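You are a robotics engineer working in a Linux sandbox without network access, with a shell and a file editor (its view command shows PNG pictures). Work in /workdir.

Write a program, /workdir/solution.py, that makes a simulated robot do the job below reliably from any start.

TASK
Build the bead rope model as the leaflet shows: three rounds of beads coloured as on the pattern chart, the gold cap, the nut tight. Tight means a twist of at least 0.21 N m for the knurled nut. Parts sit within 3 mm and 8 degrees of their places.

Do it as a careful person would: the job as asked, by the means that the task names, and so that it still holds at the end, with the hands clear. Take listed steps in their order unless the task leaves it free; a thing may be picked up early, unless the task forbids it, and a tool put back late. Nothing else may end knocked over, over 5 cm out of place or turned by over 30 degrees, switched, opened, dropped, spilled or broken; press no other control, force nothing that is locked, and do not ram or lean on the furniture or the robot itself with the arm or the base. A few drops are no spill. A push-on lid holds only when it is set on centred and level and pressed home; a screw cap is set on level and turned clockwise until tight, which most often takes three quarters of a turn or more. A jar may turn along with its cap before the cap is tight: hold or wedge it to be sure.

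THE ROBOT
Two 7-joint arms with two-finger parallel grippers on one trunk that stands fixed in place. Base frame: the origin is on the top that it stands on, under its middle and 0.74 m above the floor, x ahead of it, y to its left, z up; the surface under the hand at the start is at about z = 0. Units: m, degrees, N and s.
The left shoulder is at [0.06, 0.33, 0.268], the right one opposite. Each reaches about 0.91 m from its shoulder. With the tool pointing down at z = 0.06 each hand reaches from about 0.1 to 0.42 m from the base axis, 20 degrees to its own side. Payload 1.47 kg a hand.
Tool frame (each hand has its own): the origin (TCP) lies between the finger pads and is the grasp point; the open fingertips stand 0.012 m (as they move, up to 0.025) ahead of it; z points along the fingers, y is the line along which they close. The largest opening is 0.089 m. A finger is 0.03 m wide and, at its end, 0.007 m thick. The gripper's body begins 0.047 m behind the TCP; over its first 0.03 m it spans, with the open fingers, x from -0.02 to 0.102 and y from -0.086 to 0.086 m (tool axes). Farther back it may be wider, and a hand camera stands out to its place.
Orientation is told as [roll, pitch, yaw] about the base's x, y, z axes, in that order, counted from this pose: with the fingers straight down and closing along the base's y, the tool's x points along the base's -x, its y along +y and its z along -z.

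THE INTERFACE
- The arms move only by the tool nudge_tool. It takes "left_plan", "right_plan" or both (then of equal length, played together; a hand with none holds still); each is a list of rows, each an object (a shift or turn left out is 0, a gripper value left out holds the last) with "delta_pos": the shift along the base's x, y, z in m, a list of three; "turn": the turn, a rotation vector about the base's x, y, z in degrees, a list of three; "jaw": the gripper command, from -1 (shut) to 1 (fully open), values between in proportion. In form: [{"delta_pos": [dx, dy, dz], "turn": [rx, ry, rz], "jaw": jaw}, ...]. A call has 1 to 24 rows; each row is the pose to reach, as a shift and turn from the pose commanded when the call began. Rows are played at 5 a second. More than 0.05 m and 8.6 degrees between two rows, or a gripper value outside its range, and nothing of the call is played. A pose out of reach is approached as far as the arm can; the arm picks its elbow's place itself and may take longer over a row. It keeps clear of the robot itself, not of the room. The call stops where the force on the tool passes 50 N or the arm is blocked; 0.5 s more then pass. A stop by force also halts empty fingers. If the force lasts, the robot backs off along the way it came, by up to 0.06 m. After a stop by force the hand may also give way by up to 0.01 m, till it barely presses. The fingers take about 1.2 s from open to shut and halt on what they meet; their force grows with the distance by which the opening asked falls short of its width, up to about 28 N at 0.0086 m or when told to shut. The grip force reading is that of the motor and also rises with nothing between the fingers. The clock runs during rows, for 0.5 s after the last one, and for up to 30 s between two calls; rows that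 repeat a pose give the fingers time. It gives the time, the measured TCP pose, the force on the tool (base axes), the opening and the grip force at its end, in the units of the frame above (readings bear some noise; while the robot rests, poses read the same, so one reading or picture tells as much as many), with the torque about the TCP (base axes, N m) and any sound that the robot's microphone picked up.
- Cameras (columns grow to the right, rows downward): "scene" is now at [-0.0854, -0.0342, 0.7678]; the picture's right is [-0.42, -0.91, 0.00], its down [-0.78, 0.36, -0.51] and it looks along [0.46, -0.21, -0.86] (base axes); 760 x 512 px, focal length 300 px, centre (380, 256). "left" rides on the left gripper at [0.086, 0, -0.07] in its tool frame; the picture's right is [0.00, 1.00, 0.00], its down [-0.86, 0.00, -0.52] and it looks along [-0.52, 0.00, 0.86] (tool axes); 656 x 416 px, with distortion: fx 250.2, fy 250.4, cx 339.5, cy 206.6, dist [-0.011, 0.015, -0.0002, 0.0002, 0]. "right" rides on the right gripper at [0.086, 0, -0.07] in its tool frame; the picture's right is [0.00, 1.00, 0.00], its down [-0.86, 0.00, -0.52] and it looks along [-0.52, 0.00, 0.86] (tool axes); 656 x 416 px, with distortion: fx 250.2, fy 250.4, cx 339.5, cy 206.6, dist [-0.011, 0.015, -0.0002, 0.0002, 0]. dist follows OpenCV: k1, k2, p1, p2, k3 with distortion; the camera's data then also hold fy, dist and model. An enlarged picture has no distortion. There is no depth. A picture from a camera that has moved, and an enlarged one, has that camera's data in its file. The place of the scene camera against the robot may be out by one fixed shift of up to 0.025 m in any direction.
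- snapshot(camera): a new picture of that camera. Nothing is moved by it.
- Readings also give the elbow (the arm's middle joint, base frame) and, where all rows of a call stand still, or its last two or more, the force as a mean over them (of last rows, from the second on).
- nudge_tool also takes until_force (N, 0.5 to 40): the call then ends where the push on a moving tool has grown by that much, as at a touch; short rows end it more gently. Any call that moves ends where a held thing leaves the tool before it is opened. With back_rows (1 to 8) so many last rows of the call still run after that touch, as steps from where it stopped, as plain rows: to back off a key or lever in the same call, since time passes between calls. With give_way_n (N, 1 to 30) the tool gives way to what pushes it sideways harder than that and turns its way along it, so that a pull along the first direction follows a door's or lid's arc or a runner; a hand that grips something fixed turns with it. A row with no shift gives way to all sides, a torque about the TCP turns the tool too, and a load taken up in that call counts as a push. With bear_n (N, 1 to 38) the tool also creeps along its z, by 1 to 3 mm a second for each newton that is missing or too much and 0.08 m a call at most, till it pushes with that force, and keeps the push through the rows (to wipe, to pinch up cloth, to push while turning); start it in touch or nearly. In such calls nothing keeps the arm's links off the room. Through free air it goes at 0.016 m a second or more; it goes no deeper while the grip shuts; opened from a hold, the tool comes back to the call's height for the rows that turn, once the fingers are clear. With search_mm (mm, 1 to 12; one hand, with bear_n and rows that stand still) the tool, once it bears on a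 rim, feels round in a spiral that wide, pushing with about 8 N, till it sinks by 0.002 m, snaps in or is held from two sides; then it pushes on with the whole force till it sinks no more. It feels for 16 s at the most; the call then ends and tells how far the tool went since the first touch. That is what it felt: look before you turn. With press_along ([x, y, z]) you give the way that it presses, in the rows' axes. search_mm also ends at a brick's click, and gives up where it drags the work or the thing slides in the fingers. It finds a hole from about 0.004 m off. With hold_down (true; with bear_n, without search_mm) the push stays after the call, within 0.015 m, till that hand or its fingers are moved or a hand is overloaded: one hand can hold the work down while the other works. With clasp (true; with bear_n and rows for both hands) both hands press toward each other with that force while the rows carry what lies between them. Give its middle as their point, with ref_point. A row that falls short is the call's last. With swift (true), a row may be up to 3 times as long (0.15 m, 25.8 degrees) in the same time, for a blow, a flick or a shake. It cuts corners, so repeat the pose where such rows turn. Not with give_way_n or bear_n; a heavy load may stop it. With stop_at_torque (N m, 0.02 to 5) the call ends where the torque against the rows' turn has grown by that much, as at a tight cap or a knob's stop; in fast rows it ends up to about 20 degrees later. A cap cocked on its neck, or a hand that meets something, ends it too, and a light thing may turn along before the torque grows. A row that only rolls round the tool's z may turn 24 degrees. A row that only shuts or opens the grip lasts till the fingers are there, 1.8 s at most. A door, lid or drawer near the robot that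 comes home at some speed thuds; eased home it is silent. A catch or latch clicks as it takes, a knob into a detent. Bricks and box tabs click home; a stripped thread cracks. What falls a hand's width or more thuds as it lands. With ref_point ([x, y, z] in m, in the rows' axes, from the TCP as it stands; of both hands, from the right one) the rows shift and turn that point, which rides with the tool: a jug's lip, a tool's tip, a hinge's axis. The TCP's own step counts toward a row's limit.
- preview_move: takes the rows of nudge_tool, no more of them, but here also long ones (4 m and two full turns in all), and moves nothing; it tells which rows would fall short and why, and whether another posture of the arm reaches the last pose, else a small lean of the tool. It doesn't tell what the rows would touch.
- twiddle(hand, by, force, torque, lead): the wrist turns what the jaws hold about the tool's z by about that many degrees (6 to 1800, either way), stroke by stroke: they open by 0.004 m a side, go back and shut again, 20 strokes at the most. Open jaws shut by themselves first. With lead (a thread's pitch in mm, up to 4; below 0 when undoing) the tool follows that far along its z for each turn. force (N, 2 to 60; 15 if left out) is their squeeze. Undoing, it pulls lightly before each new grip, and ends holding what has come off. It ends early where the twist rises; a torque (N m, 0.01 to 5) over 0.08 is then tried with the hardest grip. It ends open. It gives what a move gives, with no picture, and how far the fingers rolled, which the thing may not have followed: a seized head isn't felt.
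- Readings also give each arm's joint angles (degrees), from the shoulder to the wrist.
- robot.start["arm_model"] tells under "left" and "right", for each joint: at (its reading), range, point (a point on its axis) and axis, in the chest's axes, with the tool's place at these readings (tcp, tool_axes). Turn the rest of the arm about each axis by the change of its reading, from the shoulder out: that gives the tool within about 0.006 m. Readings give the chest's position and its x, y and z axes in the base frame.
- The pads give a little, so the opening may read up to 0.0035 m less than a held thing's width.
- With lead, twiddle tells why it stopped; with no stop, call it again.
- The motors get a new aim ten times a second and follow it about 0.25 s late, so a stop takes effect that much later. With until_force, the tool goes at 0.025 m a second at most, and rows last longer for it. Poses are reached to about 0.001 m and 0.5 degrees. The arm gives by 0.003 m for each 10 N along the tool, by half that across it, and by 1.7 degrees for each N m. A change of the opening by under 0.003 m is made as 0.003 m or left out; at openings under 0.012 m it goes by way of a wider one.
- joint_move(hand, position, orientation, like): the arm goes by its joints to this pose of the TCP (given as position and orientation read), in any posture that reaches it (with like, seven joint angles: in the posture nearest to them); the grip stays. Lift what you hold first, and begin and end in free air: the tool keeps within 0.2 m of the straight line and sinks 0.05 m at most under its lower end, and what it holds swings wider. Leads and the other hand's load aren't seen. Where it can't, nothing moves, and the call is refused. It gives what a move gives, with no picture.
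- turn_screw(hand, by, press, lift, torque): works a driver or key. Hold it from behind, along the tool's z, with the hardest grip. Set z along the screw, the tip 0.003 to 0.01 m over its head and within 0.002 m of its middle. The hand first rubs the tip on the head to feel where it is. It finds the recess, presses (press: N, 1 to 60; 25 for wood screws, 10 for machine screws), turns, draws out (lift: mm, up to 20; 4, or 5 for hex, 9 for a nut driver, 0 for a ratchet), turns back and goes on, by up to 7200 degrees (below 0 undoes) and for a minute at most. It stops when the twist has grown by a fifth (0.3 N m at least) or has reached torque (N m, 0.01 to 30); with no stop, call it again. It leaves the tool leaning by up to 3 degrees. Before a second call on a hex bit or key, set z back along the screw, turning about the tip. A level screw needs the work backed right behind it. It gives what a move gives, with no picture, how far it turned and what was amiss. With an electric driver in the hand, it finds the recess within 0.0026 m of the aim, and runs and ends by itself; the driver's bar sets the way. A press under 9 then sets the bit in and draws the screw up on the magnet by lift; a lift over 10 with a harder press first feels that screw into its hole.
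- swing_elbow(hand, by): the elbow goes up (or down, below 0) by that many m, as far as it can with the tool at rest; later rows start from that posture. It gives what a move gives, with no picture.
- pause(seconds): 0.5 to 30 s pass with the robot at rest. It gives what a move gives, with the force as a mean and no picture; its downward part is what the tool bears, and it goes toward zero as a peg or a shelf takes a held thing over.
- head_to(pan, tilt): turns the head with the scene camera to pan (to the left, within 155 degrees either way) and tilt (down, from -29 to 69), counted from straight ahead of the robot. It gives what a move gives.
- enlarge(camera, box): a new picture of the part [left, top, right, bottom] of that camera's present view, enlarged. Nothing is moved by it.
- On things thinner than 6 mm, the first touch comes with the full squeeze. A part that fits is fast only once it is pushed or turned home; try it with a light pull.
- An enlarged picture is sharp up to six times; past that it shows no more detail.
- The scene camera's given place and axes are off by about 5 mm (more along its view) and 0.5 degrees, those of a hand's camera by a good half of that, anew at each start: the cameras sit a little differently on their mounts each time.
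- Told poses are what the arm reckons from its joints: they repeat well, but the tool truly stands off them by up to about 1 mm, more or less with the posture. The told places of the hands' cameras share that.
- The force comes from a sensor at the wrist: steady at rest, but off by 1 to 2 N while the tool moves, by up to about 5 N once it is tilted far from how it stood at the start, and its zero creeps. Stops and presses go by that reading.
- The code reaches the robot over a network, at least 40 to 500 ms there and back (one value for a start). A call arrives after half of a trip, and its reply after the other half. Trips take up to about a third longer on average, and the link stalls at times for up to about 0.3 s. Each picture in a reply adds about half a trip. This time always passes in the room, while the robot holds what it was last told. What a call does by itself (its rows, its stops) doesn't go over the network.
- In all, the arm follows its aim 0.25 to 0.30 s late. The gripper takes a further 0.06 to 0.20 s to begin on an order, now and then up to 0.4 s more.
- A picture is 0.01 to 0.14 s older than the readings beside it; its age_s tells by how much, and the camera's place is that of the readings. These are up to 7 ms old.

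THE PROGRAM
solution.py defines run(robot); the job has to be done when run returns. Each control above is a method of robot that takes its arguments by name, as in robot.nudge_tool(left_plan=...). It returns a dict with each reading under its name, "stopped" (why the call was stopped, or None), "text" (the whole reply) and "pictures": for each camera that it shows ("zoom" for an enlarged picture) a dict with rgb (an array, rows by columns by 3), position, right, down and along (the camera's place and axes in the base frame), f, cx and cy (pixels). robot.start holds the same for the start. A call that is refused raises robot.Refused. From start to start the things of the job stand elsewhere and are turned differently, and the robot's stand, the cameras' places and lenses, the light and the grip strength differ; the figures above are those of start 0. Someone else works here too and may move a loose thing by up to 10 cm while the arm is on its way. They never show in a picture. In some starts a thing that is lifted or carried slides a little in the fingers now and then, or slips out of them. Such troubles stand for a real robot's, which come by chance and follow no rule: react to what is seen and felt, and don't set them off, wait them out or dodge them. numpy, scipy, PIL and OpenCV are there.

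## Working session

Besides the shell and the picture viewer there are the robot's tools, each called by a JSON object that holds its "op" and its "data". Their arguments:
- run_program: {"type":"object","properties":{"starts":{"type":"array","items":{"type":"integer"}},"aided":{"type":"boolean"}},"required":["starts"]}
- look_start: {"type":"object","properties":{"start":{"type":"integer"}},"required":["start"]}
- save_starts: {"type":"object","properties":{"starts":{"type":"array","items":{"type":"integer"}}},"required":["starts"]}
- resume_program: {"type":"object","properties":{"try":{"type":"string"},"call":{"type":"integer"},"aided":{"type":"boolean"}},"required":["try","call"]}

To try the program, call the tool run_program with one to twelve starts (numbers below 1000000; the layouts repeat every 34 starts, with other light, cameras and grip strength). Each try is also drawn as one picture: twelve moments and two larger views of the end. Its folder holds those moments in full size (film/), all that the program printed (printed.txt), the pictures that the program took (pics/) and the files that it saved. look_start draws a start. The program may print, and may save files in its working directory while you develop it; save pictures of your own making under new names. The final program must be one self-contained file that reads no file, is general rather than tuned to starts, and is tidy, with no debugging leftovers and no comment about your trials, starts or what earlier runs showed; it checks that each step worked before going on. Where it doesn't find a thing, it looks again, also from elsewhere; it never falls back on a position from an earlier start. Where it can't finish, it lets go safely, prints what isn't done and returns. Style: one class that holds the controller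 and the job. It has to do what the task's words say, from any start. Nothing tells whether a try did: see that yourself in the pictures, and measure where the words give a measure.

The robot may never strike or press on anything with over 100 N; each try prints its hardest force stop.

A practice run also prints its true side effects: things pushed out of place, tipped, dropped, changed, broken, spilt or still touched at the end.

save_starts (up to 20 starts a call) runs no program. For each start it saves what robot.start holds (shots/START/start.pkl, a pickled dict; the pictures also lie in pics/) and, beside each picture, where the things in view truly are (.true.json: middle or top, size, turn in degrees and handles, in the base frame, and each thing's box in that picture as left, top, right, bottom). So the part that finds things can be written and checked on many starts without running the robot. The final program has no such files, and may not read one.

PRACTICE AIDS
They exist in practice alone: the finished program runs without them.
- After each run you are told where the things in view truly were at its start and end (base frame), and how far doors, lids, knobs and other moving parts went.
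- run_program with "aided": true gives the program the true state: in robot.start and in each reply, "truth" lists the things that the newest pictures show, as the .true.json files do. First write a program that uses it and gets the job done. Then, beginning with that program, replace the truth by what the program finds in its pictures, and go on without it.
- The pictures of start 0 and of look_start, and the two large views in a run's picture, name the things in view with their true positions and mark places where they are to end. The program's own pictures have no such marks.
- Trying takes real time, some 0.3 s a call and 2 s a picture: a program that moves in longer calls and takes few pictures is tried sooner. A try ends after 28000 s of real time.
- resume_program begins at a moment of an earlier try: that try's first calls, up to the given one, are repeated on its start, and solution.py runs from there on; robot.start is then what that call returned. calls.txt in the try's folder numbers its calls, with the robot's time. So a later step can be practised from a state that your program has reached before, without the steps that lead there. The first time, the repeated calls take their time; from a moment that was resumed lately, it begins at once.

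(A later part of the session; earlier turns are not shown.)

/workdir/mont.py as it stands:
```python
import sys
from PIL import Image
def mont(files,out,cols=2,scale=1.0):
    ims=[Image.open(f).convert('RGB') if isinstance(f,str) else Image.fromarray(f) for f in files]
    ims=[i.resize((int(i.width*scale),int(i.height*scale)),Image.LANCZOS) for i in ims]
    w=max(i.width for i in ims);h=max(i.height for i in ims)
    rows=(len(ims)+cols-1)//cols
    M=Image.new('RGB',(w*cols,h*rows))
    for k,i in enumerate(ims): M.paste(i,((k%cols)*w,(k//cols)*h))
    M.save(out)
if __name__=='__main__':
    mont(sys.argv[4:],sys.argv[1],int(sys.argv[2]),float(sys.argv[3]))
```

```bash
cd /workdir; cat parts/20_vision.py
```

```text
    # ------------------------------------------------------------------ pictures

    def lens_of(self, picture, hand):
        """A hand camera's place and axes in the tool frame, with its focal length, centre and size."""
        place, axes = self.tool(hand)
        facing = Rotation.from_matrix(np.array([picture[name] for name in ("right", "down", "along")]).T).as_matrix()
        return SimpleNamespace(place=(picture["position"] - place) @ axes, axes=axes.T @ facing, f=picture["f"],
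                               centre=np.array([picture["cx"], picture["cy"]]), size=np.array(picture["rgb"].shape[1::-1]))

    def view_from(self, tool, opening, hand="right", lens=None):
        """The geometry of a picture taken at this place and axes of the TCP, with a mask of the hand's own fingers."""
        lens = lens or self.lenses[hand]
        place, axes = tool
        view = SimpleNamespace(f=lens.f, centre=lens.centre, size=lens.size, hand=hand, tool=tool,
                               told=(place + axes @ self.lenses[hand].place, axes @ self.lenses[hand].axes),
                               fingers=np.zeros(lens.size[::-1], np.uint8))
        face, tip = opening / 2, self.fingertip(opening)
        pad = [(x, face + thick, tip - back) for x in (-0.015, 0.015) for thick, back in ((0, 0), (0.007, 0), (0, 0.04), (0.014, 0.04))]
        links = [(x, y, z) for x in (-0.018, 0.018) for y, z in (
            (face + 0.002, tip - 0.04), (face + 0.018, tip - 0.038), (face + 0.037, tip - 0.06), (0.05, -0.09), (0.012, -0.08))]
        margin = 0.0005 if self.calibrated and hand == "right" else 0.005
        for part in (pad, links):
            for side in (-1, 1):
                self.paint(view, view.fingers, place + np.multiply(part, [1, side, 1]) @ axes.T, margin)
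        return view

    def make_view(self, picture, hand="right"):
        """A picture just taken, undistorted and white-balanced, with its geometry."""
        lens = self.lens_of(picture, hand)
        view = self.view_from(self.tool(hand), self.width(hand), hand, lens)
        rgb = np.asarray(picture["rgb"], np.float32) / 255
        if picture.get("dist") is not None:
            matrix = np.array([[lens.f, 0, lens.centre[0]], [0, lens.f, lens.centre[1]], [0, 0, 1]])
            told = matrix + np.diag([0, picture.get("fy", lens.f) - lens.f, 0])
            maps = cv2.initUndistortRectifyMap(told, np.asarray(picture["dist"], float), None, matrix,
                                               tuple(map(int, lens.size)), cv2.CV_32FC1)
            rgb = cv2.remap(rgb, *maps, cv2.INTER_LINEAR, borderMode=cv2.BORDER_REPLICATE)
            view.fingers[(np.minimum(*maps) < 0) | (maps[0] > lens.size[0] - 1) | (maps[1] > lens.size[1] - 1)] = 1
        if hand not in self.white:
            _, saturation, value = cv2.split(cv2.cvtColor(rgb, cv2.COLOR_RGB2HSV))
            grey = rgb[(saturation < 0.3) & (value > 0.2) & (value < 0.9)]
            self.white[hand] = np.median(grey / grey.mean(1, keepdims=True), 0) if len(grey) else np.ones(3, np.float32)
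        view.rgb = rgb / self.white[hand]
        view.hsv = cv2.cvtColor(cv2.GaussianBlur(view.rgb, (0, 0), 0.6), cv2.COLOR_RGB2HSV)
        view.hsv[..., 0] = (view.hsv[..., 0] + 90) % 360 - 90
        return view

    def look(self, hand="right"):
        return self.make_view(self.robot.snapshot(camera=hand)["pictures"][hand], hand)

    def look_closely(self, points):
        """An enlarged picture of these points, taken at rest."""
        self.order("pause", seconds=0.5)
        whole = self.view_from(self.tool(), self.width())
        pixels = self.project(whole, points).clip(0, whole.size)
        share = np.clip((np.ptp(pixels, axis=0) / whole.size).max(), 0.17, 1)
        corner = np.clip((pixels.min(0) + pixels.max(0) - share * whole.size) / 2, 0, (1 - share) * whole.size)
        box = [int(value) for value in (*corner, *(corner + share * whole.size))]
        return self.make_view(self.robot.enlarge(camera="right", box=box)["pictures"]["zoom"])

    def camera(self, view, mount=None):
        """Place and axes of a view's camera, corrected by how it sits on its mount."""
        mount = self.mount[view.hand] if mount is None else mount
        place, axes = view.told
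        return place + axes @ mount[:3], axes @ Rotation.from_rotvec(mount[3:]).as_matrix()

    def project(self, view, points, mount=None):
        place, axes = self.camera(view, mount)
        local = (points - place) @ axes
        return view.centre + view.f * local[..., :2] / np.maximum(local[..., 2:], 1e-3)

    def on_level(self, view, pixel, height):
        """Where a pixel's ray meets a level plane, or None."""
        place, axes = self.camera(view)
        ray = axes @ np.append((pixel - view.centre) / view.f, 1)
        return place + ray * (height - place[2]) / ray[2] if ray[2] < -0.2 * np.linalg.norm(ray) else None

    def scale(self, view, points):
        """Pixels to a metre at these points."""
        place, axes = self.camera(view)
        return view.f / np.maximum((points - place) @ axes[:, 2], 1e-3)

    def paint(self, view, mask, points, margin=0.0):
        """Marks the picture of the points' convex hull in a mask."""
        place, axes = self.camera(view)
        depth = (points - place) @ axes[:, 2]
        ahead, behind = points[depth >= 0.01], points[depth < 0.01]
        if not len(ahead):
            return
        if len(behind):
            share = (depth[depth >= 0.01, None] - 0.01) / (depth[depth >= 0.01, None] - depth[depth < 0.01])
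            ahead = np.vstack([ahead, (ahead[:, None] + share[..., None] * (behind - ahead[:, None])).reshape(-1, 3)])
        hull = cv2.convexHull(np.round(self.project(view, ahead)).clip(-30000, 30000).astype(np.int32))
        cv2.fillConvexPoly(mask, hull, 1)
        if margin:
            cv2.polylines(mask, [hull], True, 1, int(2 * margin * np.median(self.scale(view, ahead))) + 1)

    @staticmethod
    def unmasked(view, pixels, mask, border=2):
        inside = ((pixels >= border) & (pixels < view.size - 1 - border)).all(-1)
        column, row = np.moveaxis(np.clip(pixels + 0.5, 0, view.size - 1).astype(int), -1, 0)
        return inside & (mask[row, column] == 0)

    @staticmethod
    def sample(image, pixels):
        flat = np.float32(pixels).reshape(len(pixels), -1, 2)
        values = cv2.remap(image, flat[..., 0], flat[..., 1], cv2.INTER_LINEAR, borderMode=cv2.BORDER_REPLICATE)
        return values.reshape(pixels.shape[:-1] + image.shape[2:])

    @staticmethod
    def tinted(hsv, name):
        low, high = HUES[name]
        least = {"wood": 0.2, "yellow": 0.4}.get(name, 0.3)
        return (hsv[..., 0] > low) & (hsv[..., 0] < high) & (hsv[..., 1] > least) & (hsv[..., 2] > 0.07)

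    # ------------------------------------------------------------------ the boards

    @classmethod
    def board_points(cls, pose, spots):
        """Points (across, up) of a board that stands at pose = [x, y, heading of its lower edge]."""
        pose = np.asarray(pose)[..., None, :]
        slope = cls.unit(pose[..., 2] + 90) * np.cos(BOARD_LEAN) + UP * np.sin(BOARD_LEAN)
        return pose * [1, 1, 0] + spots[:, :1] * cls.unit(pose[..., 2]) + spots[:, 1:] * slope

    def board_corners(self, name):
        half = BOARDS[name][0] / 2
        front = self.board_points(self.boards[name], np.array([(u, v) for u in (-half, half) for v in (0, BOARD_HEIGHT)]))
        return np.vstack([front, front[1::2] * [1, 1, 0]])

    def find_board(self, name, views):
        """The pose at which the board's drawings match the views best, or None."""
        width, marks = BOARDS[name]

        def pattern(pitch):
            across, up = np.arange(pitch / 2, width, pitch) - width / 2, np.arange(pitch / 2, 0.27, pitch)
            spots = np.stack(np.meshgrid(across, up), -1).reshape(-1, 2)
            shade = np.ones(len(spots))
            for u, v, a, b, level in marks:
                depth = (1 - np.linalg.norm((spots - (u, v)) / (a, b), axis=1)) * min(a, b)
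                shade = np.minimum(shade, 1 - (1 - level) * np.clip(0.5 + depth / 0.008, 0, 1))
            return spots, shade

        def score(poses, spots, shade):
            points, total = self.board_points(poses, spots), 0
            for view, image in zip(views, images):
                pixels = self.project(view, points)
                seen = self.unmasked(view, pixels, view.fingers)
                count = seen.sum(-1, keepdims=True) + 1e-6
                values = self.sample(image, pixels.clip(-9, 9999))
                a, b = ((x - (x * seen).sum(-1, keepdims=True) / count) * seen for x in (values, shade))
                match = (a * b).sum(-1) / np.sqrt(((a * a).sum(-1) + 0.02 * count[:, 0]) * ((b * b).sum(-1) + 0.01))
                total = total + np.maximum(match, 0) ** 3 * count[:, 0] / len(shade)
            return total

        images = [np.log(cv2.GaussianBlur(view.rgb.min(2), (0, 0), 1.5) + 0.03) for view in views]
        step = width / 12
        grid = np.stack(np.meshgrid(np.arange(0.2, 1.0, step), np.arange(-0.7, 0.4, step), np.arange(-60, 61, 10)), -1)
        grid = grid.reshape(-1, 3)
        grid[:, 2] += np.degrees(np.arctan2(grid[:, 1], grid[:, 0])) - 60
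        spots, shade = pattern(width / 20)
        coarse = np.concatenate([np.flatnonzero(part)[::max(part.sum() // 25, 1)] for part in (shade < 0.5, shade > 0.95)])
        scores = np.concatenate([score(part, spots[coarse], shade[coarse])
                                 for part in np.array_split(grid, len(grid) // 2000 + 1)])
        near = grid[np.argsort(-scores)[:300]]
        near = near[np.argsort(-score(near, spots, shade))[:4]]
        best = min((minimize(lambda pose: -score(pose[None], spots, shade)[0], start, method="Nelder-Mead",
                             options={"initial_simplex": start + np.vstack([np.zeros(3), np.diag([0.01, 0.01, 5])]),
                                      "xatol": 0.05, "fatol": 0.002}) for start in near), key=lambda result: result.fun)
        return best.x if -best.fun > 0.5 else None

    def read_chart(self, views):
        """The colours of the three rounds, anticlockwise from the chart's right; None if a dot is unclear."""
        around = np.array([(0, 0), (1, 0), (-1, 0), (0, 1), (0, -1)]) * 0.004
        points = self.board_points(self.boards["chart"], (CHART_DOTS[:, :, None] + around).reshape(-1, 2))
        votes = np.zeros((len(COLOURS), len(points)))
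        for view in views:
            pixels = self.project(view, points)
            hsv = self.sample(view.hsv, pixels.clip(-9, 9999))
            votes += [self.tinted(hsv, colour) & self.unmasked(view, pixels, view.fingers) for colour in COLOURS]
        votes = votes.reshape(len(COLOURS), 3, 6, -1).sum(-1)
        if (votes.max(0) < np.maximum(4, 0.75 * votes.sum(0))).any():
            return None
        return [[COLOURS[k] for k in row] for row in votes.argmax(0)]

    # ------------------------------------------------------------------ things on the desk

    def blind_mask(self, view):
        """Pixels in which the desk isn't seen: the fingers, the boards and the stand."""
        mask = view.fingers.copy()
        for name in self.boards:
            self.paint(view, mask, self.board_corners(name), 0.003)
        if self.held is not None:
            self.paint(view, mask, self.held_points(view.tool, 0.003))
        if self.stand is not None:
            shape = [(PIN_RING + BEAD.radius, z) for z in (STAND_FLOOR, STAND_FLOOR + BEAD.height * max(self.filled))]
            self.paint(view, mask, self.pin_foot(None) + self.solid(shape, 24), 0.002)
            if self.capped:
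                self.paint(view, mask, self.pin_foot(None) + self.solid([(CAP.radius, 0.09), (CAP.radius, 0.13)], 24), 0.002)
        return mask

    def blobs(self, view, kind, mask, near_blind, split=True):
        """The round patches of a mask that are as large as a part of this kind would be there."""
        found = []
        for contour in cv2.findContours(np.uint8(mask), cv2.RETR_EXTERNAL, cv2.CHAIN_APPROX_NONE)[0]:
            hull = cv2.convexHull(contour)
            moments = cv2.moments(hull)
            if moments["m00"] < 20:
                continue
            pixel = np.array([moments["m10"], moments["m01"]]) / moments["m00"]
            place = self.on_level(view, pixel, BLOB_HEIGHT)
            if place is None or not (-0.2 < place[0] < 1.0 and -0.85 < place[1] < 0.4):
                continue
            slant = np.hypot(1, np.linalg.norm(pixel - view.centre) / view.f)
            radius = PARTS[kind].radius * self.scale(view, place)
            size = (moments["m00"] + cv2.arcLength(hull, True) / 2) / (np.pi * radius ** 2 * slant)
            spread = np.linalg.eigvalsh([[moments["mu20"], moments["mu11"]], [moments["mu11"], moments["mu02"]]])
            cut = 1 - self.unmasked(view, contour[:, 0].astype(float), near_blind, 1).mean()
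            if 0.55 < size < 1.55 and spread[1] < (1.5 * slant) ** 2 * spread[0] and cut < 0.15:
                if self.stands_out(view, kind, contour[:, 0] - pixel, pixel):
                    found.append(SimpleNamespace(kind=kind, place=place, range=np.linalg.norm(place - self.camera(view)[0])))
            elif split and 1 < size < 6 and radius > 6:
                for piece in self.pieces(view, contour, 0.65 * radius):
                    found += self.blobs(view, kind, piece, near_blind, split=False)
        return found

    def stands_out(self, view, kind, spokes, pixel):
        """Tells a part from a shadow or a stain: it has a sharp outline, and the nut is dark and grey all over."""
        outward = spokes / (np.linalg.norm(spokes, axis=1, keepdims=True) + 1e-9)
        inner, outer = (np.log(self.sample(view.rgb, pixel + spokes + step * outward) + 0.03) for step in (-2.5, 3))
        sharpness = np.median(np.linalg.norm(outer - inner, axis=1))
        if kind != "nut":
            return sharpness > 0.3
        return sharpness > 0.5 and np.median(self.sample(view.hsv, pixel + 0.6 * spokes)[:, 1]) < 0.25

    @staticmethod
    def pieces(view, contour, neck):
        """Masks of the parts of a patch that hang together by narrow necks."""
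        patch = cv2.drawContours(np.zeros_like(view.fingers), [contour], 0, 1, -1)
        count, cores = cv2.connectedComponents(np.uint8(cv2.distanceTransform(patch, cv2.DIST_L2, 5) > neck))
        return [cv2.distanceTransform(np.uint8(cores != core), cv2.DIST_L2, 5) < neck for core in range(1, count)]

    def masks(self, view):
        """For each kind of part, masks of the pixels that have its colour, the widest last."""
        masks = {colour: [self.tinted(view.hsv, colour)] for colour in COLOURS}
        value = view.hsv[..., 2]
        span = int(6 * NUT.radius * view.f / self.camera(view)[0][2]) | 1
        desk = cv2.morphologyEx(value, cv2.MORPH_CLOSE, np.ones((span, span), np.uint8))
        plain = (view.hsv[..., 1] < 0.4) & ~np.any([mask[0] for mask in masks.values()], 0) | (value < 0.07)
        return dict(masks, cap=masks["yellow"], nut=[(value < share * desk) & plain for share in (0.35, 0.45, 0.55)])

    def detect(self, view):
        """The loose beads, the cap and the nut that a view shows."""
        blind = self.blind_mask(view)
        near_blind = cv2.dilate(blind, np.ones((3, 3), np.uint8))
        found = self.agreed([blob for kind, masks in self.masks(view).items() for mask in masks
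                             for blob in self.blobs(view, kind, mask & (blind == 0), near_blind)], 0.015)
        taken = [(self.shoulders["right"], 0.08), (np.zeros(2), 0.06)] + [(s.place[:2], 0.024) for s in found if s.kind != "nut"]
        if self.stand is not None:
            taken.append((self.stand[:2], STAND_RADIUS))
        return [seen for seen in found
                if seen.kind != "nut" or all(np.linalg.norm(seen.place[:2] - place) > gap for place, gap in taken)]

    @staticmethod
    def agreed(sightings, spread):
        """Groups sightings of the same kind and place; gives each group's mean, the best seen first."""
        groups = []
        for seen in sorted(sightings, key=lambda s: s.range):
            group = next((g for g in groups if g[0].kind == seen.kind and np.linalg.norm(g[0].place - seen.place) < spread), None)
            groups.append([seen]) if group is None else group.append(seen)
        things = [SimpleNamespace(kind=g[0].kind, axis=UP, votes=len(g), range=g[0].range,
                                  place=np.average([s.place for s in g], 0, [s.range ** -4 for s in g])) for g in groups]
        return sorted(things, key=lambda thing: (-thing.votes, thing.range))

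    def spot_stand(self, views):
        """The middle of the wooden disc on the grey desk, roughly, or None. Once known, it is sought near its last place."""
        step = 0.004
        grid = np.stack(np.meshgrid(np.arange(0.05, 0.9, step), np.arange(-0.75, 0.3, step), [0.02], indexing="ij"), -1)[:, :, 0]
        offsets = np.arange(-23, 24) * step
        radius = np.hypot(*np.meshgrid(offsets, offsets))
        rim, beside = np.float32((radius > 0.046) & (radius < 0.066)), np.float32((radius > 0.072) & (radius < 0.09))
        wood, seen = np.zeros(grid.shape[:2], np.float32), np.zeros(grid.shape[:2], np.float32)
        for view in views:
            blind = view.fingers.copy()
            for name in self.boards:
                self.paint(view, blind, self.board_corners(name), 0.003)
            pixels = self.project(view, grid).clip(-9, 9999)
            clear = self.unmasked(view, pixels, blind)
            seen += clear
            wood += clear * self.sample(np.float32(self.tinted(view.hsv, "wood")), pixels)
        shares = [cv2.filter2D(wood / np.maximum(seen, 1), -1, kernel / kernel.sum()) for kernel in (rim, beside)]
        match = shares[0] - shares[1]
        if self.stand is not None:
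            match[np.linalg.norm(grid[..., :2] - self.stand[:2], axis=2) > 0.15] = 0
        best = np.unravel_index(match.argmax(), match.shape)
        return grid[best][:2] if match[best] > 0.3 else None
```

```bash
cd /workdir; cat parts/25_fit.py parts/30_map.py
```

```text
    # ------------------------------------------------------------------ fitting shapes to edges

    def outline(self, view, points, place, count=90, mount=None):
        """Evenly spread points on a convex solid's outline, in its own frame, with their outward normals in the picture."""
        pixels = self.project(view, place(points), mount)
        hull = cv2.convexHull(np.float32(pixels), returnPoints=False)[:, 0]
        following = np.roll(hull, -1)
        sides = pixels[following] - pixels[hull]
        lengths = np.linalg.norm(sides, axis=1) + 1e-9
        ends = np.cumsum(lengths)
        along = (np.arange(count) + 0.5) / count * ends[-1]
        k = np.searchsorted(ends, along)
        share = ((ends[k] - along) / lengths[k])[:, None]
        normals = sides[k, ::-1] * [1, -1] / lengths[k, None]
        normals *= np.sign(((pixels[hull[k]] - pixels[hull].mean(0)) * normals).sum(1, keepdims=True))
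        return points[hull[k]] * share + points[following[k]] * (1 - share), normals

    def edges(self, image, pixels, normals, reach, half=None, length=2.0):
        """Shift along each normal to the clearest edge, and its strength.

        A one-channel image must fall outwards; with half, a pair of edges that far to either side is sought.
        """
        extra = 1.0 if half is None else np.ceil(half.max()) + 1.0
        steps = np.arange(-np.ceil(reach) - extra, np.ceil(reach) + extra + 0.01, 0.5)
        beside = np.linspace(-length, length, 5)[:, None] * (normals[:, ::-1] * [1, -1])[:, None, None]
        profile = self.sample(image, pixels[:, None, None] + steps[:, None, None] * normals[:, None, None] + beside).mean(2)
        slope = np.zeros_like(profile)
        slope[:, 2:-2] = profile[:, :-4] - profile[:, 4:] + profile[:, 1:-3] - profile[:, 3:-1]
        slope = np.linalg.norm(slope, axis=2) if slope.ndim == 3 else np.maximum(slope, 0)
        if half is not None:
            slope = np.array([np.sqrt(np.interp(steps - h, steps, s) * np.interp(steps + h, steps, s))
                              for s, h in zip(slope, half)])
        weighted = slope * np.where(np.abs(steps) <= reach, 1 - 0.3 * (steps / reach) ** 2, 0)
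        k, rows = weighted.argmax(1).clip(1, len(steps) - 2), np.arange(len(pixels))
        before, peak, after = (slope[rows, k + d] for d in (-1, 0, 1))
        fine = np.clip(0.5 * (before - after) / np.minimum(before - 2 * peak + after, -1e-9), -1, 1)
        return steps[k] + 0.5 * fine, peak * ((peak >= before) & (peak >= after))

    def trace(self, view, image, points, normals, place, reach, mask, mount=None, half=None, least=0.03):
        """Matches model points with edges of the picture."""
        pixels = self.project(view, place(points), mount)
        keep = self.unmasked(view, pixels, mask)
        if not keep.any():
            return []
        points, normals, pixels = points[keep], normals[keep], pixels[keep]
        shift, strength = self.edges(image, pixels, normals, reach, None if half is None else half[keep],
                                     2.0 if half is None else 4.0)
        return [SimpleNamespace(view=view, points=points, normals=normals, targets=pixels + shift[:, None] * normals,
                                strength=strength, weights=np.clip(strength / least - 1, 0, 2) / 2)]

    def fit(self, start, doubt, pose_of, traces_of, reaches):
        """Moves a model's parameters till its edges lie on the picture's; gives them and the share of edges that agree."""
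        def misses(values, traces):
            place, mount = pose_of(values)
            return np.concatenate([((self.project(t.view, place(t.points), mount) - t.targets) * t.normals).sum(1)
                                   for t in traces])

        start, doubt = np.asarray(start, float), np.asarray(doubt, float)
        values = start.copy()
        for reach in reaches:
            traces = traces_of(values, reach)
            if not traces:
                return values, 0.0
            weights = np.concatenate([t.weights for t in traces])
            for _ in range(4):
                miss = misses(values, traces)
                slopes = np.array([misses(values + step, traces) - miss for step in np.diag(doubt * 1e-3)]).T * 1e3
                trust = weights / (1 + (miss / (0.3 * reach)) ** 2)
                values = values - doubt * np.linalg.solve((slopes.T * trust) @ slopes + np.eye(len(values)),
                                                          (slopes.T * trust) @ miss + (values - start) / doubt)
        return values, float(np.mean((np.abs(misses(values, traces)) < 1.5) & (weights > 0)))

    @staticmethod
    def placing(origin, turn):
        """The map from a part's own frame to the base frame; turn is a rotation vector in degrees."""
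        axes = Rotation.from_rotvec(turn, degrees=True).as_matrix()
        return lambda points: origin + points @ axes.T

    def stand_traces(self, view, place, reach, mount=None, rim=True, pins=True):
        """The edges of the stand's wooden disc and of its pins, as far as beads and fingers leave them free."""
        feet = np.vstack([PIN_RING * self.unit(np.arange(6) * 60.0), np.zeros(3)])
        balls = [(place(feet[pin] + UP * (STAND_FLOOR + (level + 0.5) * BEAD.height)), BEAD.radius + 0.001)
                 for pin in range(6) for level in range(self.filled[pin])]
        eye, mask = self.camera(view, mount)[0], view.fingers.copy()
        if self.held is not None:
            self.paint(view, mask, self.held_points(view.tool, 0.002))
        if self.capped:
            self.paint(view, mask, place(self.solid(CAP.shape + CAP.rings, 24) + CAP_SEAT * UP), 0.003)

        def free(points, rods):
            rays = place(points) - eye
            clear = np.ones(len(points), bool)
            for middle, radius in balls:
                share = np.clip(rays @ (middle - eye) / (rays * rays).sum(1), 0, 1)
                clear &= np.linalg.norm(eye + share[:, None] * rays - middle, axis=1) > radius
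            for foot, top in zip(place(feet), [PIN_TOP] * 6 + [ROD_TOP]):
                share = np.clip(rays[:, :2] @ (foot - eye)[:2] / ((rays[:, :2] ** 2).sum(1) + 1e-9), 0, 1)
                passing = eye + share[:, None] * rays
                clear &= ((np.linalg.norm((passing - foot)[:, :2], axis=1) > rods) | (passing[:, 2] > top + 0.003)
                          | (np.linalg.norm((rays + eye - foot)[:, :2], axis=1) < 1e-4))
            return clear

        traces = []
        if rim:
            points, normals = self.outline(view, self.solid(STAND_SHAPE, 90), place, 120, mount)
            keep = free(points, 0.004)
            red, blue = view.rgb[..., 0], view.rgb[..., 2]
            image = view.rgb if reach < 3 else cv2.GaussianBlur(np.minimum((red - blue) / (red + blue + 0.03), 0.3), (0, 0), 1)
            traces += self.trace(view, image, points[keep], normals[keep], place, reach, mask, mount)
        if pins:
            points = np.array([foot + UP * z for foot, top in zip(feet, [PIN_TOP] * 6 + [ROD_TOP])
                               for z in np.arange(top - 0.006, 0.045, -0.005)])
            points = points[free(points, 0.0045)]
            if len(points):
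                along = self.project(view, place(points + 0.001 * UP), mount) - self.project(view, place(points), mount)
                normals = along[:, ::-1] * [1, -1] / (np.linalg.norm(along, axis=1, keepdims=True) + 1e-9)
                half = np.where(points[:, :2].any(1), PIN_RADIUS, ROD_RADIUS) * self.scale(view, place(points))
                traces += self.trace(view, view.rgb, points, normals, place, min(reach, 5), mask, mount, half)
        return traces

    def fit_stand(self, view, guess, turn=30):
        """The stand's [x, y, heading] in one close view, from a guess that is good to about 1 cm, or None."""
        def pose_of(values):
            return self.placing(values[[0, 1, 3]], UP * values[2]), None

        def rim(values, reach):
            return self.stand_traces(view, pose_of(values)[0], reach, pins=False)

        def whole(values, reach):
            return self.stand_traces(view, pose_of(values)[0], reach)

        def pin_match(heading):
            place = self.placing(values[[0, 1, 3]], UP * heading)
            traces = self.stand_traces(view, place, 1.5, rim=False)
            return np.mean(np.minimum(traces[0].strength, 0.3)) if traces else 0

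        wide = 0.012 * self.scale(view, np.append(guess[:2], 0.02))
        lift = 0.0002 if self.calibrated else 0.005
        values, _ = self.fit(np.append(guess, 0), [0.02, 0.02, 1, lift], pose_of, rim, (wide, wide / 2, 5, 3))
        values[2] = max(guess[2] + np.array(sorted(np.arange(-turn, turn + 0.1, 1.5), key=abs)), key=pin_match)
        values, share = self.fit(values, [0.003, 0.003, 3, lift], pose_of, whole, (4, 2.5, 2))
        return values[:3] if share > 0.5 else None

    def fit_mount(self, views, guesses):
        """The camera's shift and turn on its mount and the stand's pose, from views all round the stand, or None."""
        def pose_of(values):
            return self.placing(values[:3] * [1, 1, 0], UP * values[2]), values[3:]

        def traces_of(values, reach):
            place, mount = pose_of(values)
            return [t for view in views for t in self.stand_traces(view, place, reach, mount, pins=reach < 6)]

        headings = np.array([guess[2] for guess in guesses])
        heading = headings[0] + np.median((headings - headings[0] + 30) % 60 - 30)
        start = np.concatenate([np.mean(guesses, 0)[:2], [heading], self.mount["right"]])
        values, share = self.fit(start, [0.01, 0.01, 5] + [0.003] * 3 + [0.006] * 3, pose_of, traces_of, (24, 12, 6, 4, 3, 2, 2))
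        return (values[3:], values[:3]) if share > 0.6 else None

    def ring(self, view, radius, height, place, count=40):
        """Points on a circle about a part's axis, with their outward normals in the picture."""
        points = self.solid([(radius, height)], count)
        pixels = self.project(view, place(points))
        normals = (np.roll(pixels, -1, 0) - np.roll(pixels, 1, 0))[:, ::-1] * [1, -1]
        normals *= np.sign(((pixels - pixels.mean(0)) * normals).sum(1, keepdims=True))
        return points, normals / (np.linalg.norm(normals, axis=1, keepdims=True) + 1e-9)

    def fit_part(self, view, kind, middle, axis, moves, doubt, reaches=(10, 6, 3, 2), mask=None):
        """A part's middle and axis in the base frame, from a guess, with the share of its edges that agree.

        The moves are the directions in which it may be shifted (three) and the lines about which it may be turned (two).
        """
        part, upright = PARTS[kind], Rotation.align_vectors([axis], [UP])[0]
        shade, body = np.log(view.rgb + 0.05) / 3, self.solid(part.shape, 48)
        mask = view.fingers if mask is None else mask

        def pose_of(values):
            turn = Rotation.from_rotvec(values[3:] @ moves[3:], degrees=True) * upright
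            return self.placing(middle + values[:3] @ moves[:3] - turn.apply(part.middle * UP), turn.as_rotvec(degrees=True)), None

        def traces_of(values, reach):
            place = pose_of(values)[0]
            foot, top = place(np.array([0 * UP, part.height * UP]))
            faces = (self.camera(view)[0] - top) @ (top - foot) > 0.1 * part.height * np.linalg.norm(self.camera(view)[0] - top)
            lines = [self.outline(view, body, place, 50)] + [self.ring(view, *ring, place) for ring in part.rings if faces]
            return [t for line in lines for t in self.trace(view, shade, *line, place, reach, mask)]

        values, share = self.fit(np.zeros(5), doubt, pose_of, traces_of, reaches)
        found, above = pose_of(values)[0](np.array([part.middle * UP, (part.middle + 1) * UP]))
        return SimpleNamespace(kind=kind, middle=found, axis=above - found, share=share)

    def fit_held(self, view):
        """The held part's middle and axis in the tool frame, or None if the view doesn't show it."""
        place, axes = view.tool
        kind, middle, axis = self.held.kind, self.held.middle, self.held.axis
        moves, doubt = np.vstack([axes.T, axes.T[:2]]), [0.003, 0.001, 0.003, 2, 10]
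        guesses = [(middle, axis)]
        for _ in range(2):
            best = max((self.fit_part(view, kind, place + axes @ m, axes @ a, moves, doubt) for m, a in guesses),
                       key=lambda fit: fit.share)
            if best.share > 0.75:
                break
            guesses = [(middle + [x, 0, z], Rotation.from_euler("y", tilt, degrees=True).apply(axis))
                       for x in (-0.004, 0, 0.004) for z in np.arange(-0.008, 0.0081, 0.002) for tilt in (-15, 0, 15)]
        if best.share < 0.5:
            return None
        return SimpleNamespace(kind=kind, middle=(best.middle - place) @ axes, axis=best.axis @ axes, share=best.share)

    def fit_resting(self, view, thing):
        """A part on the desk, upright or else on its side: its middle and axis, or None if the view doesn't show it."""
        def best(height, axes, doubt):
            return max((self.fit_part(view, thing.kind, np.append(thing.place[:2], height) + shift, axis, moves, doubt)
                        for axis in axes for shift in shifts), key=lambda fit: fit.share)

        part, moves = PARTS[thing.kind], np.eye(3)[[0, 1, 2, 0, 2]]
        shifts = np.vstack([np.zeros(3), self.solid([(0.18 * part.radius, 0)], 6)])
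        fit = best(part.middle, [UP], [0.003, 0.003, 0.0003, 0.1, 0.1])
        if fit.share < 0.6 and thing.kind != "cap":
            lying = best(part.radius, self.unit(np.arange(0, 360, 20.0)), [0.003, 0.003, 0.0001, 0.1, 10])
            fit = lying if lying.share > fit.share + 0.1 else fit
        return fit if fit.share > 0.45 else None
    # ------------------------------------------------------------------ knowing where things are

    def still_needed(self, kind):
        """How many parts of this kind should lie on the desk."""
        if kind in COLOURS:
            count = sum(self.plan[level][pin] == kind for pin in range(6) for level in range(self.filled[pin], 3))
        else:
            count = not (self.capped if kind == "cap" else self.nut_on)
        return count - (self.held is not None and self.held.kind == kind)

    def of_kind(self, kind):
        return [thing for thing in self.things if thing.kind == kind]

    def all_known(self):
        return all(len(self.of_kind(kind)) >= self.still_needed(kind) for kind in PARTS)

    def sweep(self, lookout):
        """Pictures taken all round from above this place."""
        twists = np.linspace(25, 325, 6)[::1 if self.polar(self.pose())[3] < 175 else -1]
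        poses = [np.array([*lookout, self.bearing(lookout) + twist, 0]) for twist in twists]
        opening = None if self.held else 0.089
        if self.boards:
            self.travel(poses[0])
        views = []
        for pose in poses:
            self.must(not self.go(pose, opening=opening), "the hand was stopped while looking round")
            views.append(self.look())
        return views

    def list_things(self, views):
        groups = self.agreed([blob for view in views for blob in self.detect(view)], 0.02)
        self.things = [thing for kind in PARTS
                       for thing in [g for g in groups if g.kind == kind and g.votes > 1][:self.still_needed(kind)]]
        self.visited += [thing.place[:2] for thing in self.things]

    def look_round(self, views=()):
        """Looks for the stand and the loose parts from one place after another, till all are found."""
        views = list(views)
        for lookout in LOOKOUTS:
            if views:
                self.list_things(views)
                if self.all_known():
                    return
            views += self.sweep(lookout)
            self.follow_stand(views[-6:])
        self.list_things(views)

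    def follow_stand(self, views):
        """Takes up the stand's new place if these pictures show that it was moved."""
        place = self.spot_stand(views)
        if place is not None and np.linalg.norm(place - self.stand[:2]) > 0.02:
            self.stand[:2], self.stand_sure = place, False

    def notice(self):
        """Takes a picture and brings the places of the things near the hand up to date."""
        def near(thing, reach):
            return np.linalg.norm(thing.place[:2] - view.tool[0][:2]) < reach

        def gone(thing):
            pixels = self.project(view, thing.place + self.solid([(0.7 * PARTS[thing.kind].radius, 0)], 12))
            return (near(thing, 0.12) and self.unmasked(view, pixels, blind, 10).all()
                    and self.sample(np.float32(masks[thing.kind][-1]), pixels).mean() < 0.3)

        view = self.look()
        self.follow_stand([view])
        sightings = [seen for seen in self.detect(view) if near(seen, 0.2)]
        blind, masks, kept = self.blind_mask(view), self.masks(view), []
        self.paint(view, blind, self.stand_points())
        for thing in self.things:
            same = [seen for seen in sightings if seen.kind == thing.kind and np.linalg.norm(seen.place - thing.place) < 0.02]
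            if same:
                thing.place = same[0].place
                sightings = [seen for seen in sightings if seen is not same[0]]
            if same or not gone(thing):
                kept.append(thing)
        self.things = kept
        for seen in sightings:
            if seen.kind in COLOURS or len(self.of_kind(seen.kind)) < self.still_needed(seen.kind):
                self.things.append(seen)

    def forget(self, thing):
        self.things = [other for other in self.things if other is not thing]

    def stand_points(self):
        return self.pin_foot(None) + self.solid([(STAND_RADIUS + 0.01, 0.015), (PIN_RING, PIN_TOP), (0.005, ROD_TOP)], 16)

    def above_stand(self, twist):
        """Goes above the stand, follows it if it was moved, and gives a close picture of it."""
        for _ in range(6):
            self.travel(np.array([*self.stand[:2], 0.2, self.bearing(self.stand) + twist, 0]))
            place = self.spot_stand([self.look()])
            if place is None:
                self.follow_stand(self.sweep(LOOKOUTS[0]))
                continue
            shift, self.stand[:2] = np.linalg.norm(place - self.stand[:2]), place
            if shift < 0.015:
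                return self.look_closely(self.stand_points())
        raise RuntimeError("the stand wasn't found")

    def colour_match(self, view, pin, level):
        """The share of a bead's place on the stand that shows the colour which the chart asks for."""
        pixels = self.project(view, self.bead_seat(pin, level) + self.solid([(0.0078, 0.011), (0.0128, 0.005)], 16))
        return self.tinted(self.sample(view.hsv, pixels), self.plan[level][pin]).mean()

    def measure_stand(self):
        """Finds the stand anew, from two sides that agree; the beads on it tell which pin is which."""
        def match(heading):
            self.stand = np.append(pose[:2], heading)
            return sum(self.colour_match(view, pin, count - 1) for pin, count in enumerate(self.filled) if count)

        heading, last, twist = self.stand[2], None, self.polar(self.pose())[3]
        for twist in sorted(np.arange(45, 330, 55), key=lambda other: abs(other - twist)):
            view = self.above_stand(twist)
            pose = self.fit_stand(view, np.append(self.stand[:2], heading))
            if pose is None:
                continue
            pose[2] = max(pose[2] + np.arange(-180, 180, 60), key=lambda other: match(other) - abs(other - heading) / 600)
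            self.stand = pose
            if last is not None and (np.abs(pose - last) < [0.002, 0.002, 4 if min(self.filled) < 3 else 360]).all():
                self.stand_sure = True
                self.things = [thing for thing in self.things if np.linalg.norm(thing.place[:2] - pose[:2]) > STAND_RADIUS]
                return
            last = pose.copy()
        raise RuntimeError("the stand couldn't be measured")

    def calibrate(self):
        """Measures how the camera sits on the hand, and the stand's pose, from four sides of the stand."""
        for attempt in range(4):
            views, guesses = [], []
            for twist in (np.arange(40, 311, 90) - 5 * attempt)[::1 if self.polar(self.pose())[3] < 175 else -1]:
                views.append(self.above_stand(twist))
                guesses.append(self.fit_stand(views[-1], self.stand))
            if all(guess is not None for guess in guesses) and np.ptp(guesses, axis=0)[:2].max() < 0.025:
                result = self.fit_mount(views, guesses)
                if result is not None:
                    (self.mount["right"], self.stand), self.calibrated, self.stand_sure = result, True, True
                    return
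        raise RuntimeError("the stand couldn't be measured")

    def study_chart(self, views):
        """Reads the chart from close in front of it."""
        dots = self.board_points(self.boards["chart"], CHART_DOTS.reshape(-1, 2))
        close = []
        for distance, side in ((0.15, 0), (0.18, -0.08), (0.2, 0.08)):
            place = (self.boards["chart"] * [1, 1, 0] + 0.39 * UP - distance * self.unit(self.boards["chart"][2] + 90)
                     + side * self.unit(self.boards["chart"][2]))
            poses = np.array([self.drawn_in(np.array([*place, self.bearing(place) + twist, 0])) for twist in TWISTS])
            sights = [self.view_from((pose[:3], self.axes_of(pose)), self.width()) for pose in poses]
            hidden = [(~self.unmasked(sight, self.project(sight, dots), sight.fingers, 15)).sum()
                      + np.linalg.norm(self.project(sight, dots) - sight.centre, axis=1).mean() / sight.f for sight in sights]
            self.travel(poses[np.argmin(hidden)])
            close.append(self.look_closely(self.board_corners("chart")[:4]))
            pose = self.find_board("chart", views + close)
            self.boards["chart"] = self.boards["chart"] if pose is None else pose
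            self.plan = self.read_chart(close)
            if self.plan is not None:
                return
        raise RuntimeError("the chart couldn't be read")

    def survey(self):
        """Finds the boards, the stand and the parts, and reads the chart."""
        self.must(not self.go(LEFT_PARKED, hand="left"), "the left hand was stopped on its way aside")
        views, boards, place = [], {}, None
        for lookout in LOOKOUTS:
            views += self.sweep(lookout)
            boards = {name: self.find_board(name, views) for name in BOARDS}
            if all(pose is not None for pose in boards.values()):
                self.boards = boards
                place = self.spot_stand(views)
            if place is not None:
                break
        self.must(place is not None, "the leaflet, the chart or the stand wasn't found")
        self.stand = np.append(place, 0)
        self.calibrate()
        pose = self.find_board("leaflet", views)
        self.boards["leaflet"] = self.boards["leaflet"] if pose is None else pose
        self.study_chart(views)
        self.stand[2] -= 60 * np.round((self.stand[2] - self.boards["chart"][2]) / 60)
        self.look_round(views)
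```

```bash
cd /workdir; cat parts/90_dev.py parts/91_run.py; cat off.py sh.py
```

```text
# ---------------- development tail
import pickle, time, traceback, copy
np.set_printoptions(precision=4, suppress=True, linewidth=200)
T0 = time.time()
class Cut(Exception): pass
class Dev(BeadRope):
    n = 0
    truth = None
    quiet = ()
    def log(self, *a):
        print('%6.1f' % self.state['time_s'], *a)
    def memory(self):
        return {k: copy.deepcopy(v) for k, v in self.__dict__.items() if k not in ('robot', 'state')}
    def order(self, control, **kw):
        r = super().order(control, **kw)
        if control == 'twiddle' or r.get('stopped') or r.get('sound') or 'short' in r['text'] or 'heard' in r['text'] or 'sound' in r['text']:
            self.log('REPLY', control, str(r.get('stopped'))[:90], r.get('sound'), '|', ' / '.join(l for l in r['text'].split('\n') if not l.startswith(('left_', 'right_j', 'right_e', 'right_o', 'right_f', 'stopped in', 'right joints', 'chest', 'time_s', 'head', 'truth')))[:600])
        return r
    def make_view(self, picture, hand='right'):
        self.n += 1
        st = {k: v for k, v in self.state.items() if k not in ('pictures', 'arm_model', 'text', 'truth')}
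        pickle.dump((picture, st, self.truth, self.memory()), open('p%03d.pkl' % self.n, 'wb'))
        v = super().make_view(picture, hand); v.n = self.n
        return v
    def true(self, name, near):
        c = [t for t in self.truth or [] if name in t['name']]
        if not c: return None
        t = min(c, key=lambda t: np.linalg.norm(np.array(t['centre']) - near))
        return np.array(t['centre']), t['yaw'], t['tilt']

class Spy:
    def __init__(self, robot):
        self._r = robot; self.start = robot.start; self.Refused = robot.Refused; self.job = None; self.count = 0
    def __getattr__(self, name):
        f = getattr(self._r, name)
        def g(**kw):
            if self.count > 1400 or time.time() - T0 > 1500: raise Cut('dev limit')
            r = f(**kw); self.count += 1
            if name in ('snapshot', 'enlarge'): self.job.truth = r.get('truth')
            return r
        return g

def wrap(name, show):
    f = getattr(BeadRope, name)
    def g(self, *a, **kw):
        r = f(self, *a, **kw)
        s = show(self, r, *a, **kw)
        if s is not None: self.log('c%d p%d' % (self.robot.count, self.n), name, s)
        return r
    setattr(Dev, name, g)
R = lambda x, k=1: None if x is None else np.round(np.asarray(x, float) * k, 1).tolist()
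wrap('calibrate', lambda s, r: (R(s.mount['right'][:3], 1e3), R(np.degrees(s.mount['right'][3:])), s.stand))
wrap('survey', lambda s, r: ([''.join(c[0] for c in x) for x in s.plan], s.stand, s.boards, len(s.things)))
wrap('plan_grip', lambda s, r, *a: 'NONE' if r is None else (r[0].kind, R(r[0].place[:2], 1e3), R(s.polar(r[1])[3:]), [round(float(w[2]), 2) for w in r[2]], a[1]))
wrap('take', lambda s, r, *a: (s.width(), s.held and R(s.held.middle, 1e3)))
wrap('fit_resting', lambda s, r, v, t: 'NONE' if r is None else (round(r.share, 2), R((r.middle - t.place)[:2], 1e3), R(r.axis)))
wrap('in_reach', lambda s, r, w: None if r else (R(s.polar(w[-1])[[0,3,4]]), R(s.polar(w[-1])[1],1e3)))
def fh(s, r, v):
    p, A = s.tool(); t = s.true(s.held.kind, p + A @ s.held.middle)
    out = ['NONE'] if r is None else [round(r.share, 2), R(r.middle, 1e3), R(np.degrees(r.axis[:2]))]
    if t and np.linalg.norm(t[0] - p) < 0.04: out += ['true', R((t[0] - p) @ A, 1e3), t[2]]
    return out
wrap('fit_held', fh)
wrap('fit_stand', lambda s, r, *a, **k: 'NONE' if r is None else R(r, [1e3, 1e3, 1]))
wrap('lower', lambda s, r, pin, yaw, h, f: (pin, R([h, r], 1e3), s.state['right_wrist_force']))
def sa(s, r, kind, middle, view):
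    fit = s.fit_part(view, kind, middle, UP, np.eye(3)[[0, 1, 2, 0, 1]], [0.001, 0.001, 0.001, 2, 2], (6, 3, 2))
    return bool(r), kind, round(fit.share, 2), R(fit.middle - middle, 1e3), R(np.degrees(fit.axis[:2]))
wrap('seen_at', sa)
wrap('turn_nut', lambda s, r, d, z: (round(r, 2), R(s.pose()[:3] - s.pin_foot(None), 1e3), R(s.polar(s.pose())[3]), s.state['right_wrist_force'], s.width(), int(time.time() - T0)))
wrap('grip_nut', lambda s, r, *a: (R(s.pose()[:3] - s.pin_foot(None), 1e3), r['right_wrist_force'], r['right_ft_torque'], s.state['right_wrist_force'], s.width(), int(time.time() - T0)))
wrap('right_posture', lambda s, r: None if abs(s.state['right_joint angles'][2]) < 18 else ('LEFT', s.state['right_joint angles']))
wrap('confirm', lambda s, r, t: (r, s.filled))
for name in ('look_round', 'measure_stand', 'put_down', 'recover'): wrap(name, lambda s, r, *a: (len(s.things), R(s.stand, [1e3, 1e3, 1])))
def run(robot):
    spy = Spy(robot); job = spy.job = Dev(spy)
    try:
        job.build()
    except Exception:
        traceback.print_exc(limit=-3, file=__import__('sys').stdout)
    pickle.dump(job.memory(), open('end.mem', 'wb')); job.log('END', int(time.time() - T0), 's real, calls', spy.count, job.filled, job.capped, job.nut_on, job.tight)
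import numpy as np, cv2, time, json, pickle, glob, copy, sys
from mont import mont
exec(''.join(open(f).read() for f in sorted(glob.glob('/workdir/parts/[0-8]*.py'))))
np.set_printoptions(precision=4,suppress=True,linewidth=200)
def rundir(run,start): return '/workdir/runs/%03d_start%d'%(run,start)
def L(run,start,n,job=None):
    """job and view of picture n"""
    pic,st,truth,mem=pickle.load(open(rundir(run,start)+'/p%03d.pkl'%n,'rb'))
    j=job or BeadRope.__new__(BeadRope)
    if job is None: j.__dict__.update(mem)
    j.state=st; j.truth=truth
    v=j.make_view(pic,'right'); v.n=n
    return j,v
def count(run,start): return len(glob.glob(rundir(run,start)+'/p*.pkl'))
def u8(v,g=1): return np.uint8(np.clip(np.maximum(v.rgb,0)**g*255,0,255))
def dots(im,P,c=(0,0,255),r=1):
    for p in np.reshape(P,(-1,2)):
        if abs(p).max()<3000: cv2.circle(im,(int(round(p[0])),int(round(p[1]))),r,c,-1)
    return im
def label(im,t):
    cv2.putText(im,str(t),(4,18),0,0.6,(0,0,0),3); cv2.putText(im,str(t),(4,18),0,0.6,(255,255,255),1); return im
R=lambda x,k=1: None if x is None else np.round(np.asarray(x,float)*k,1).tolist()
from off import *
# sh.py cols run:start:n,n,...
cols=int(sys.argv[1]); ims=[]
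for a in sys.argv[2:]:
    run,start,ns=a.split(':')
    for n in map(int,ns.split(',')):
        j,v=L(int(run),int(start),n); ims.append(label(cv2.resize(u8(v,0.8),(656,418)),'s%s p%d t%.1f w%.1f'%(start,n,j.state['time_s'],j.width()*1e3)))
mont(ims,'v/a.png',cols,1 if cols<4 else 0.75)
```

```bash
cd /workdir; for s in 0 4 8 13; do echo "== $s"; grep -E "Trying|NONE|False|recover|put_down|look_round|measure_stand|in_reach|LEFT|END" runs/019_start$s/printed.txt | cut -c1-200; done
```

```text
== 0
  57.8 c42 p15 look_round (20, [484.5, -253.0, -47.4])
 225.7 c159 p36 right_posture ('LEFT', [-7.9, 2.4, 18.6, 120.9, -1.2, 56.6, -1.2])
 251.6 c179 p39 right_posture ('LEFT', [-7.3, 2.1, 18.0, 121.2, -0.6, 56.4, -1.2])
 789.3 c554 p108 put_down (5, [484.6, -252.9, -47.6])
 865.6 c606 p117 put_down (4, [483.1, -253.1, -47.4])
1247.8 END 736 s real, calls 773 [3, 3, 3, 3, 3, 3] True True True
== 4
  52.1 c42 p15 look_round (20, [475.3, -298.2, -20.0])
 254.7 c203 p48 look_round (16, [475.3, -298.2, -20.0])
 754.3 c592 p117 right_posture ('LEFT', [29.4, -1.6, -21.9, 125.1, -1.2, 56.8, -32.0])
 779.2 c614 p120 right_posture ('LEFT', [28.3, -1.2, -20.8, 124.7, -0.9, 57.3, -32.0])
 858.6 c673 p129 put_down (3, [475.6, -298.5, -20.2])
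 963.1 c757 p144 put_down (1, [475.4, -298.3, -19.3])
1201.3 END 824 s real, calls 825 [3, 3, 3, 3, 3, 3] True True False
== 8
  59.4 c42 p15 look_round (20, [520.7, -187.1, -68.8])
 905.8 c601 p120 put_down (3, [520.7, -187.4, -69.1])
 927.5 c616 p123 right_posture ('LEFT', [-4.8, -1.0, 19.2, 124.5, 0.4, 56.5, 143.1])
 952.5 c635 p126 right_posture ('LEFT', [-4.3, -1.0, 18.6, 124.6, 0.8, 56.2, 142.8])
1235.7 END 734 s real, calls 730 [3, 3, 3, 3, 3, 3] True True True
== 13
  54.9 c46 p15 look_round (20, [357.5, -161.6, -25.2])
 100.0 c81 p21 right_posture ('LEFT', [29.3, -0.8, -29.1, 124.3, -0.9, 56.5, -48.5])
 112.9 c94 p24 right_posture ('LEFT', [26.9, -1.1, -26.8, 124.5, -0.7, 56.7, -48.8])
 737.4 c604 p118 put_down (4, [357.5, -161.4, -25.3])
Trying the cap part again: a part slipped out of the fingers
 839.7 c688 p134 recover (2, [357.9, -161.5, -25.2])
1115.9 END 759 s real, calls 789 [3, 3, 3, 3, 3, 3] True True True
```

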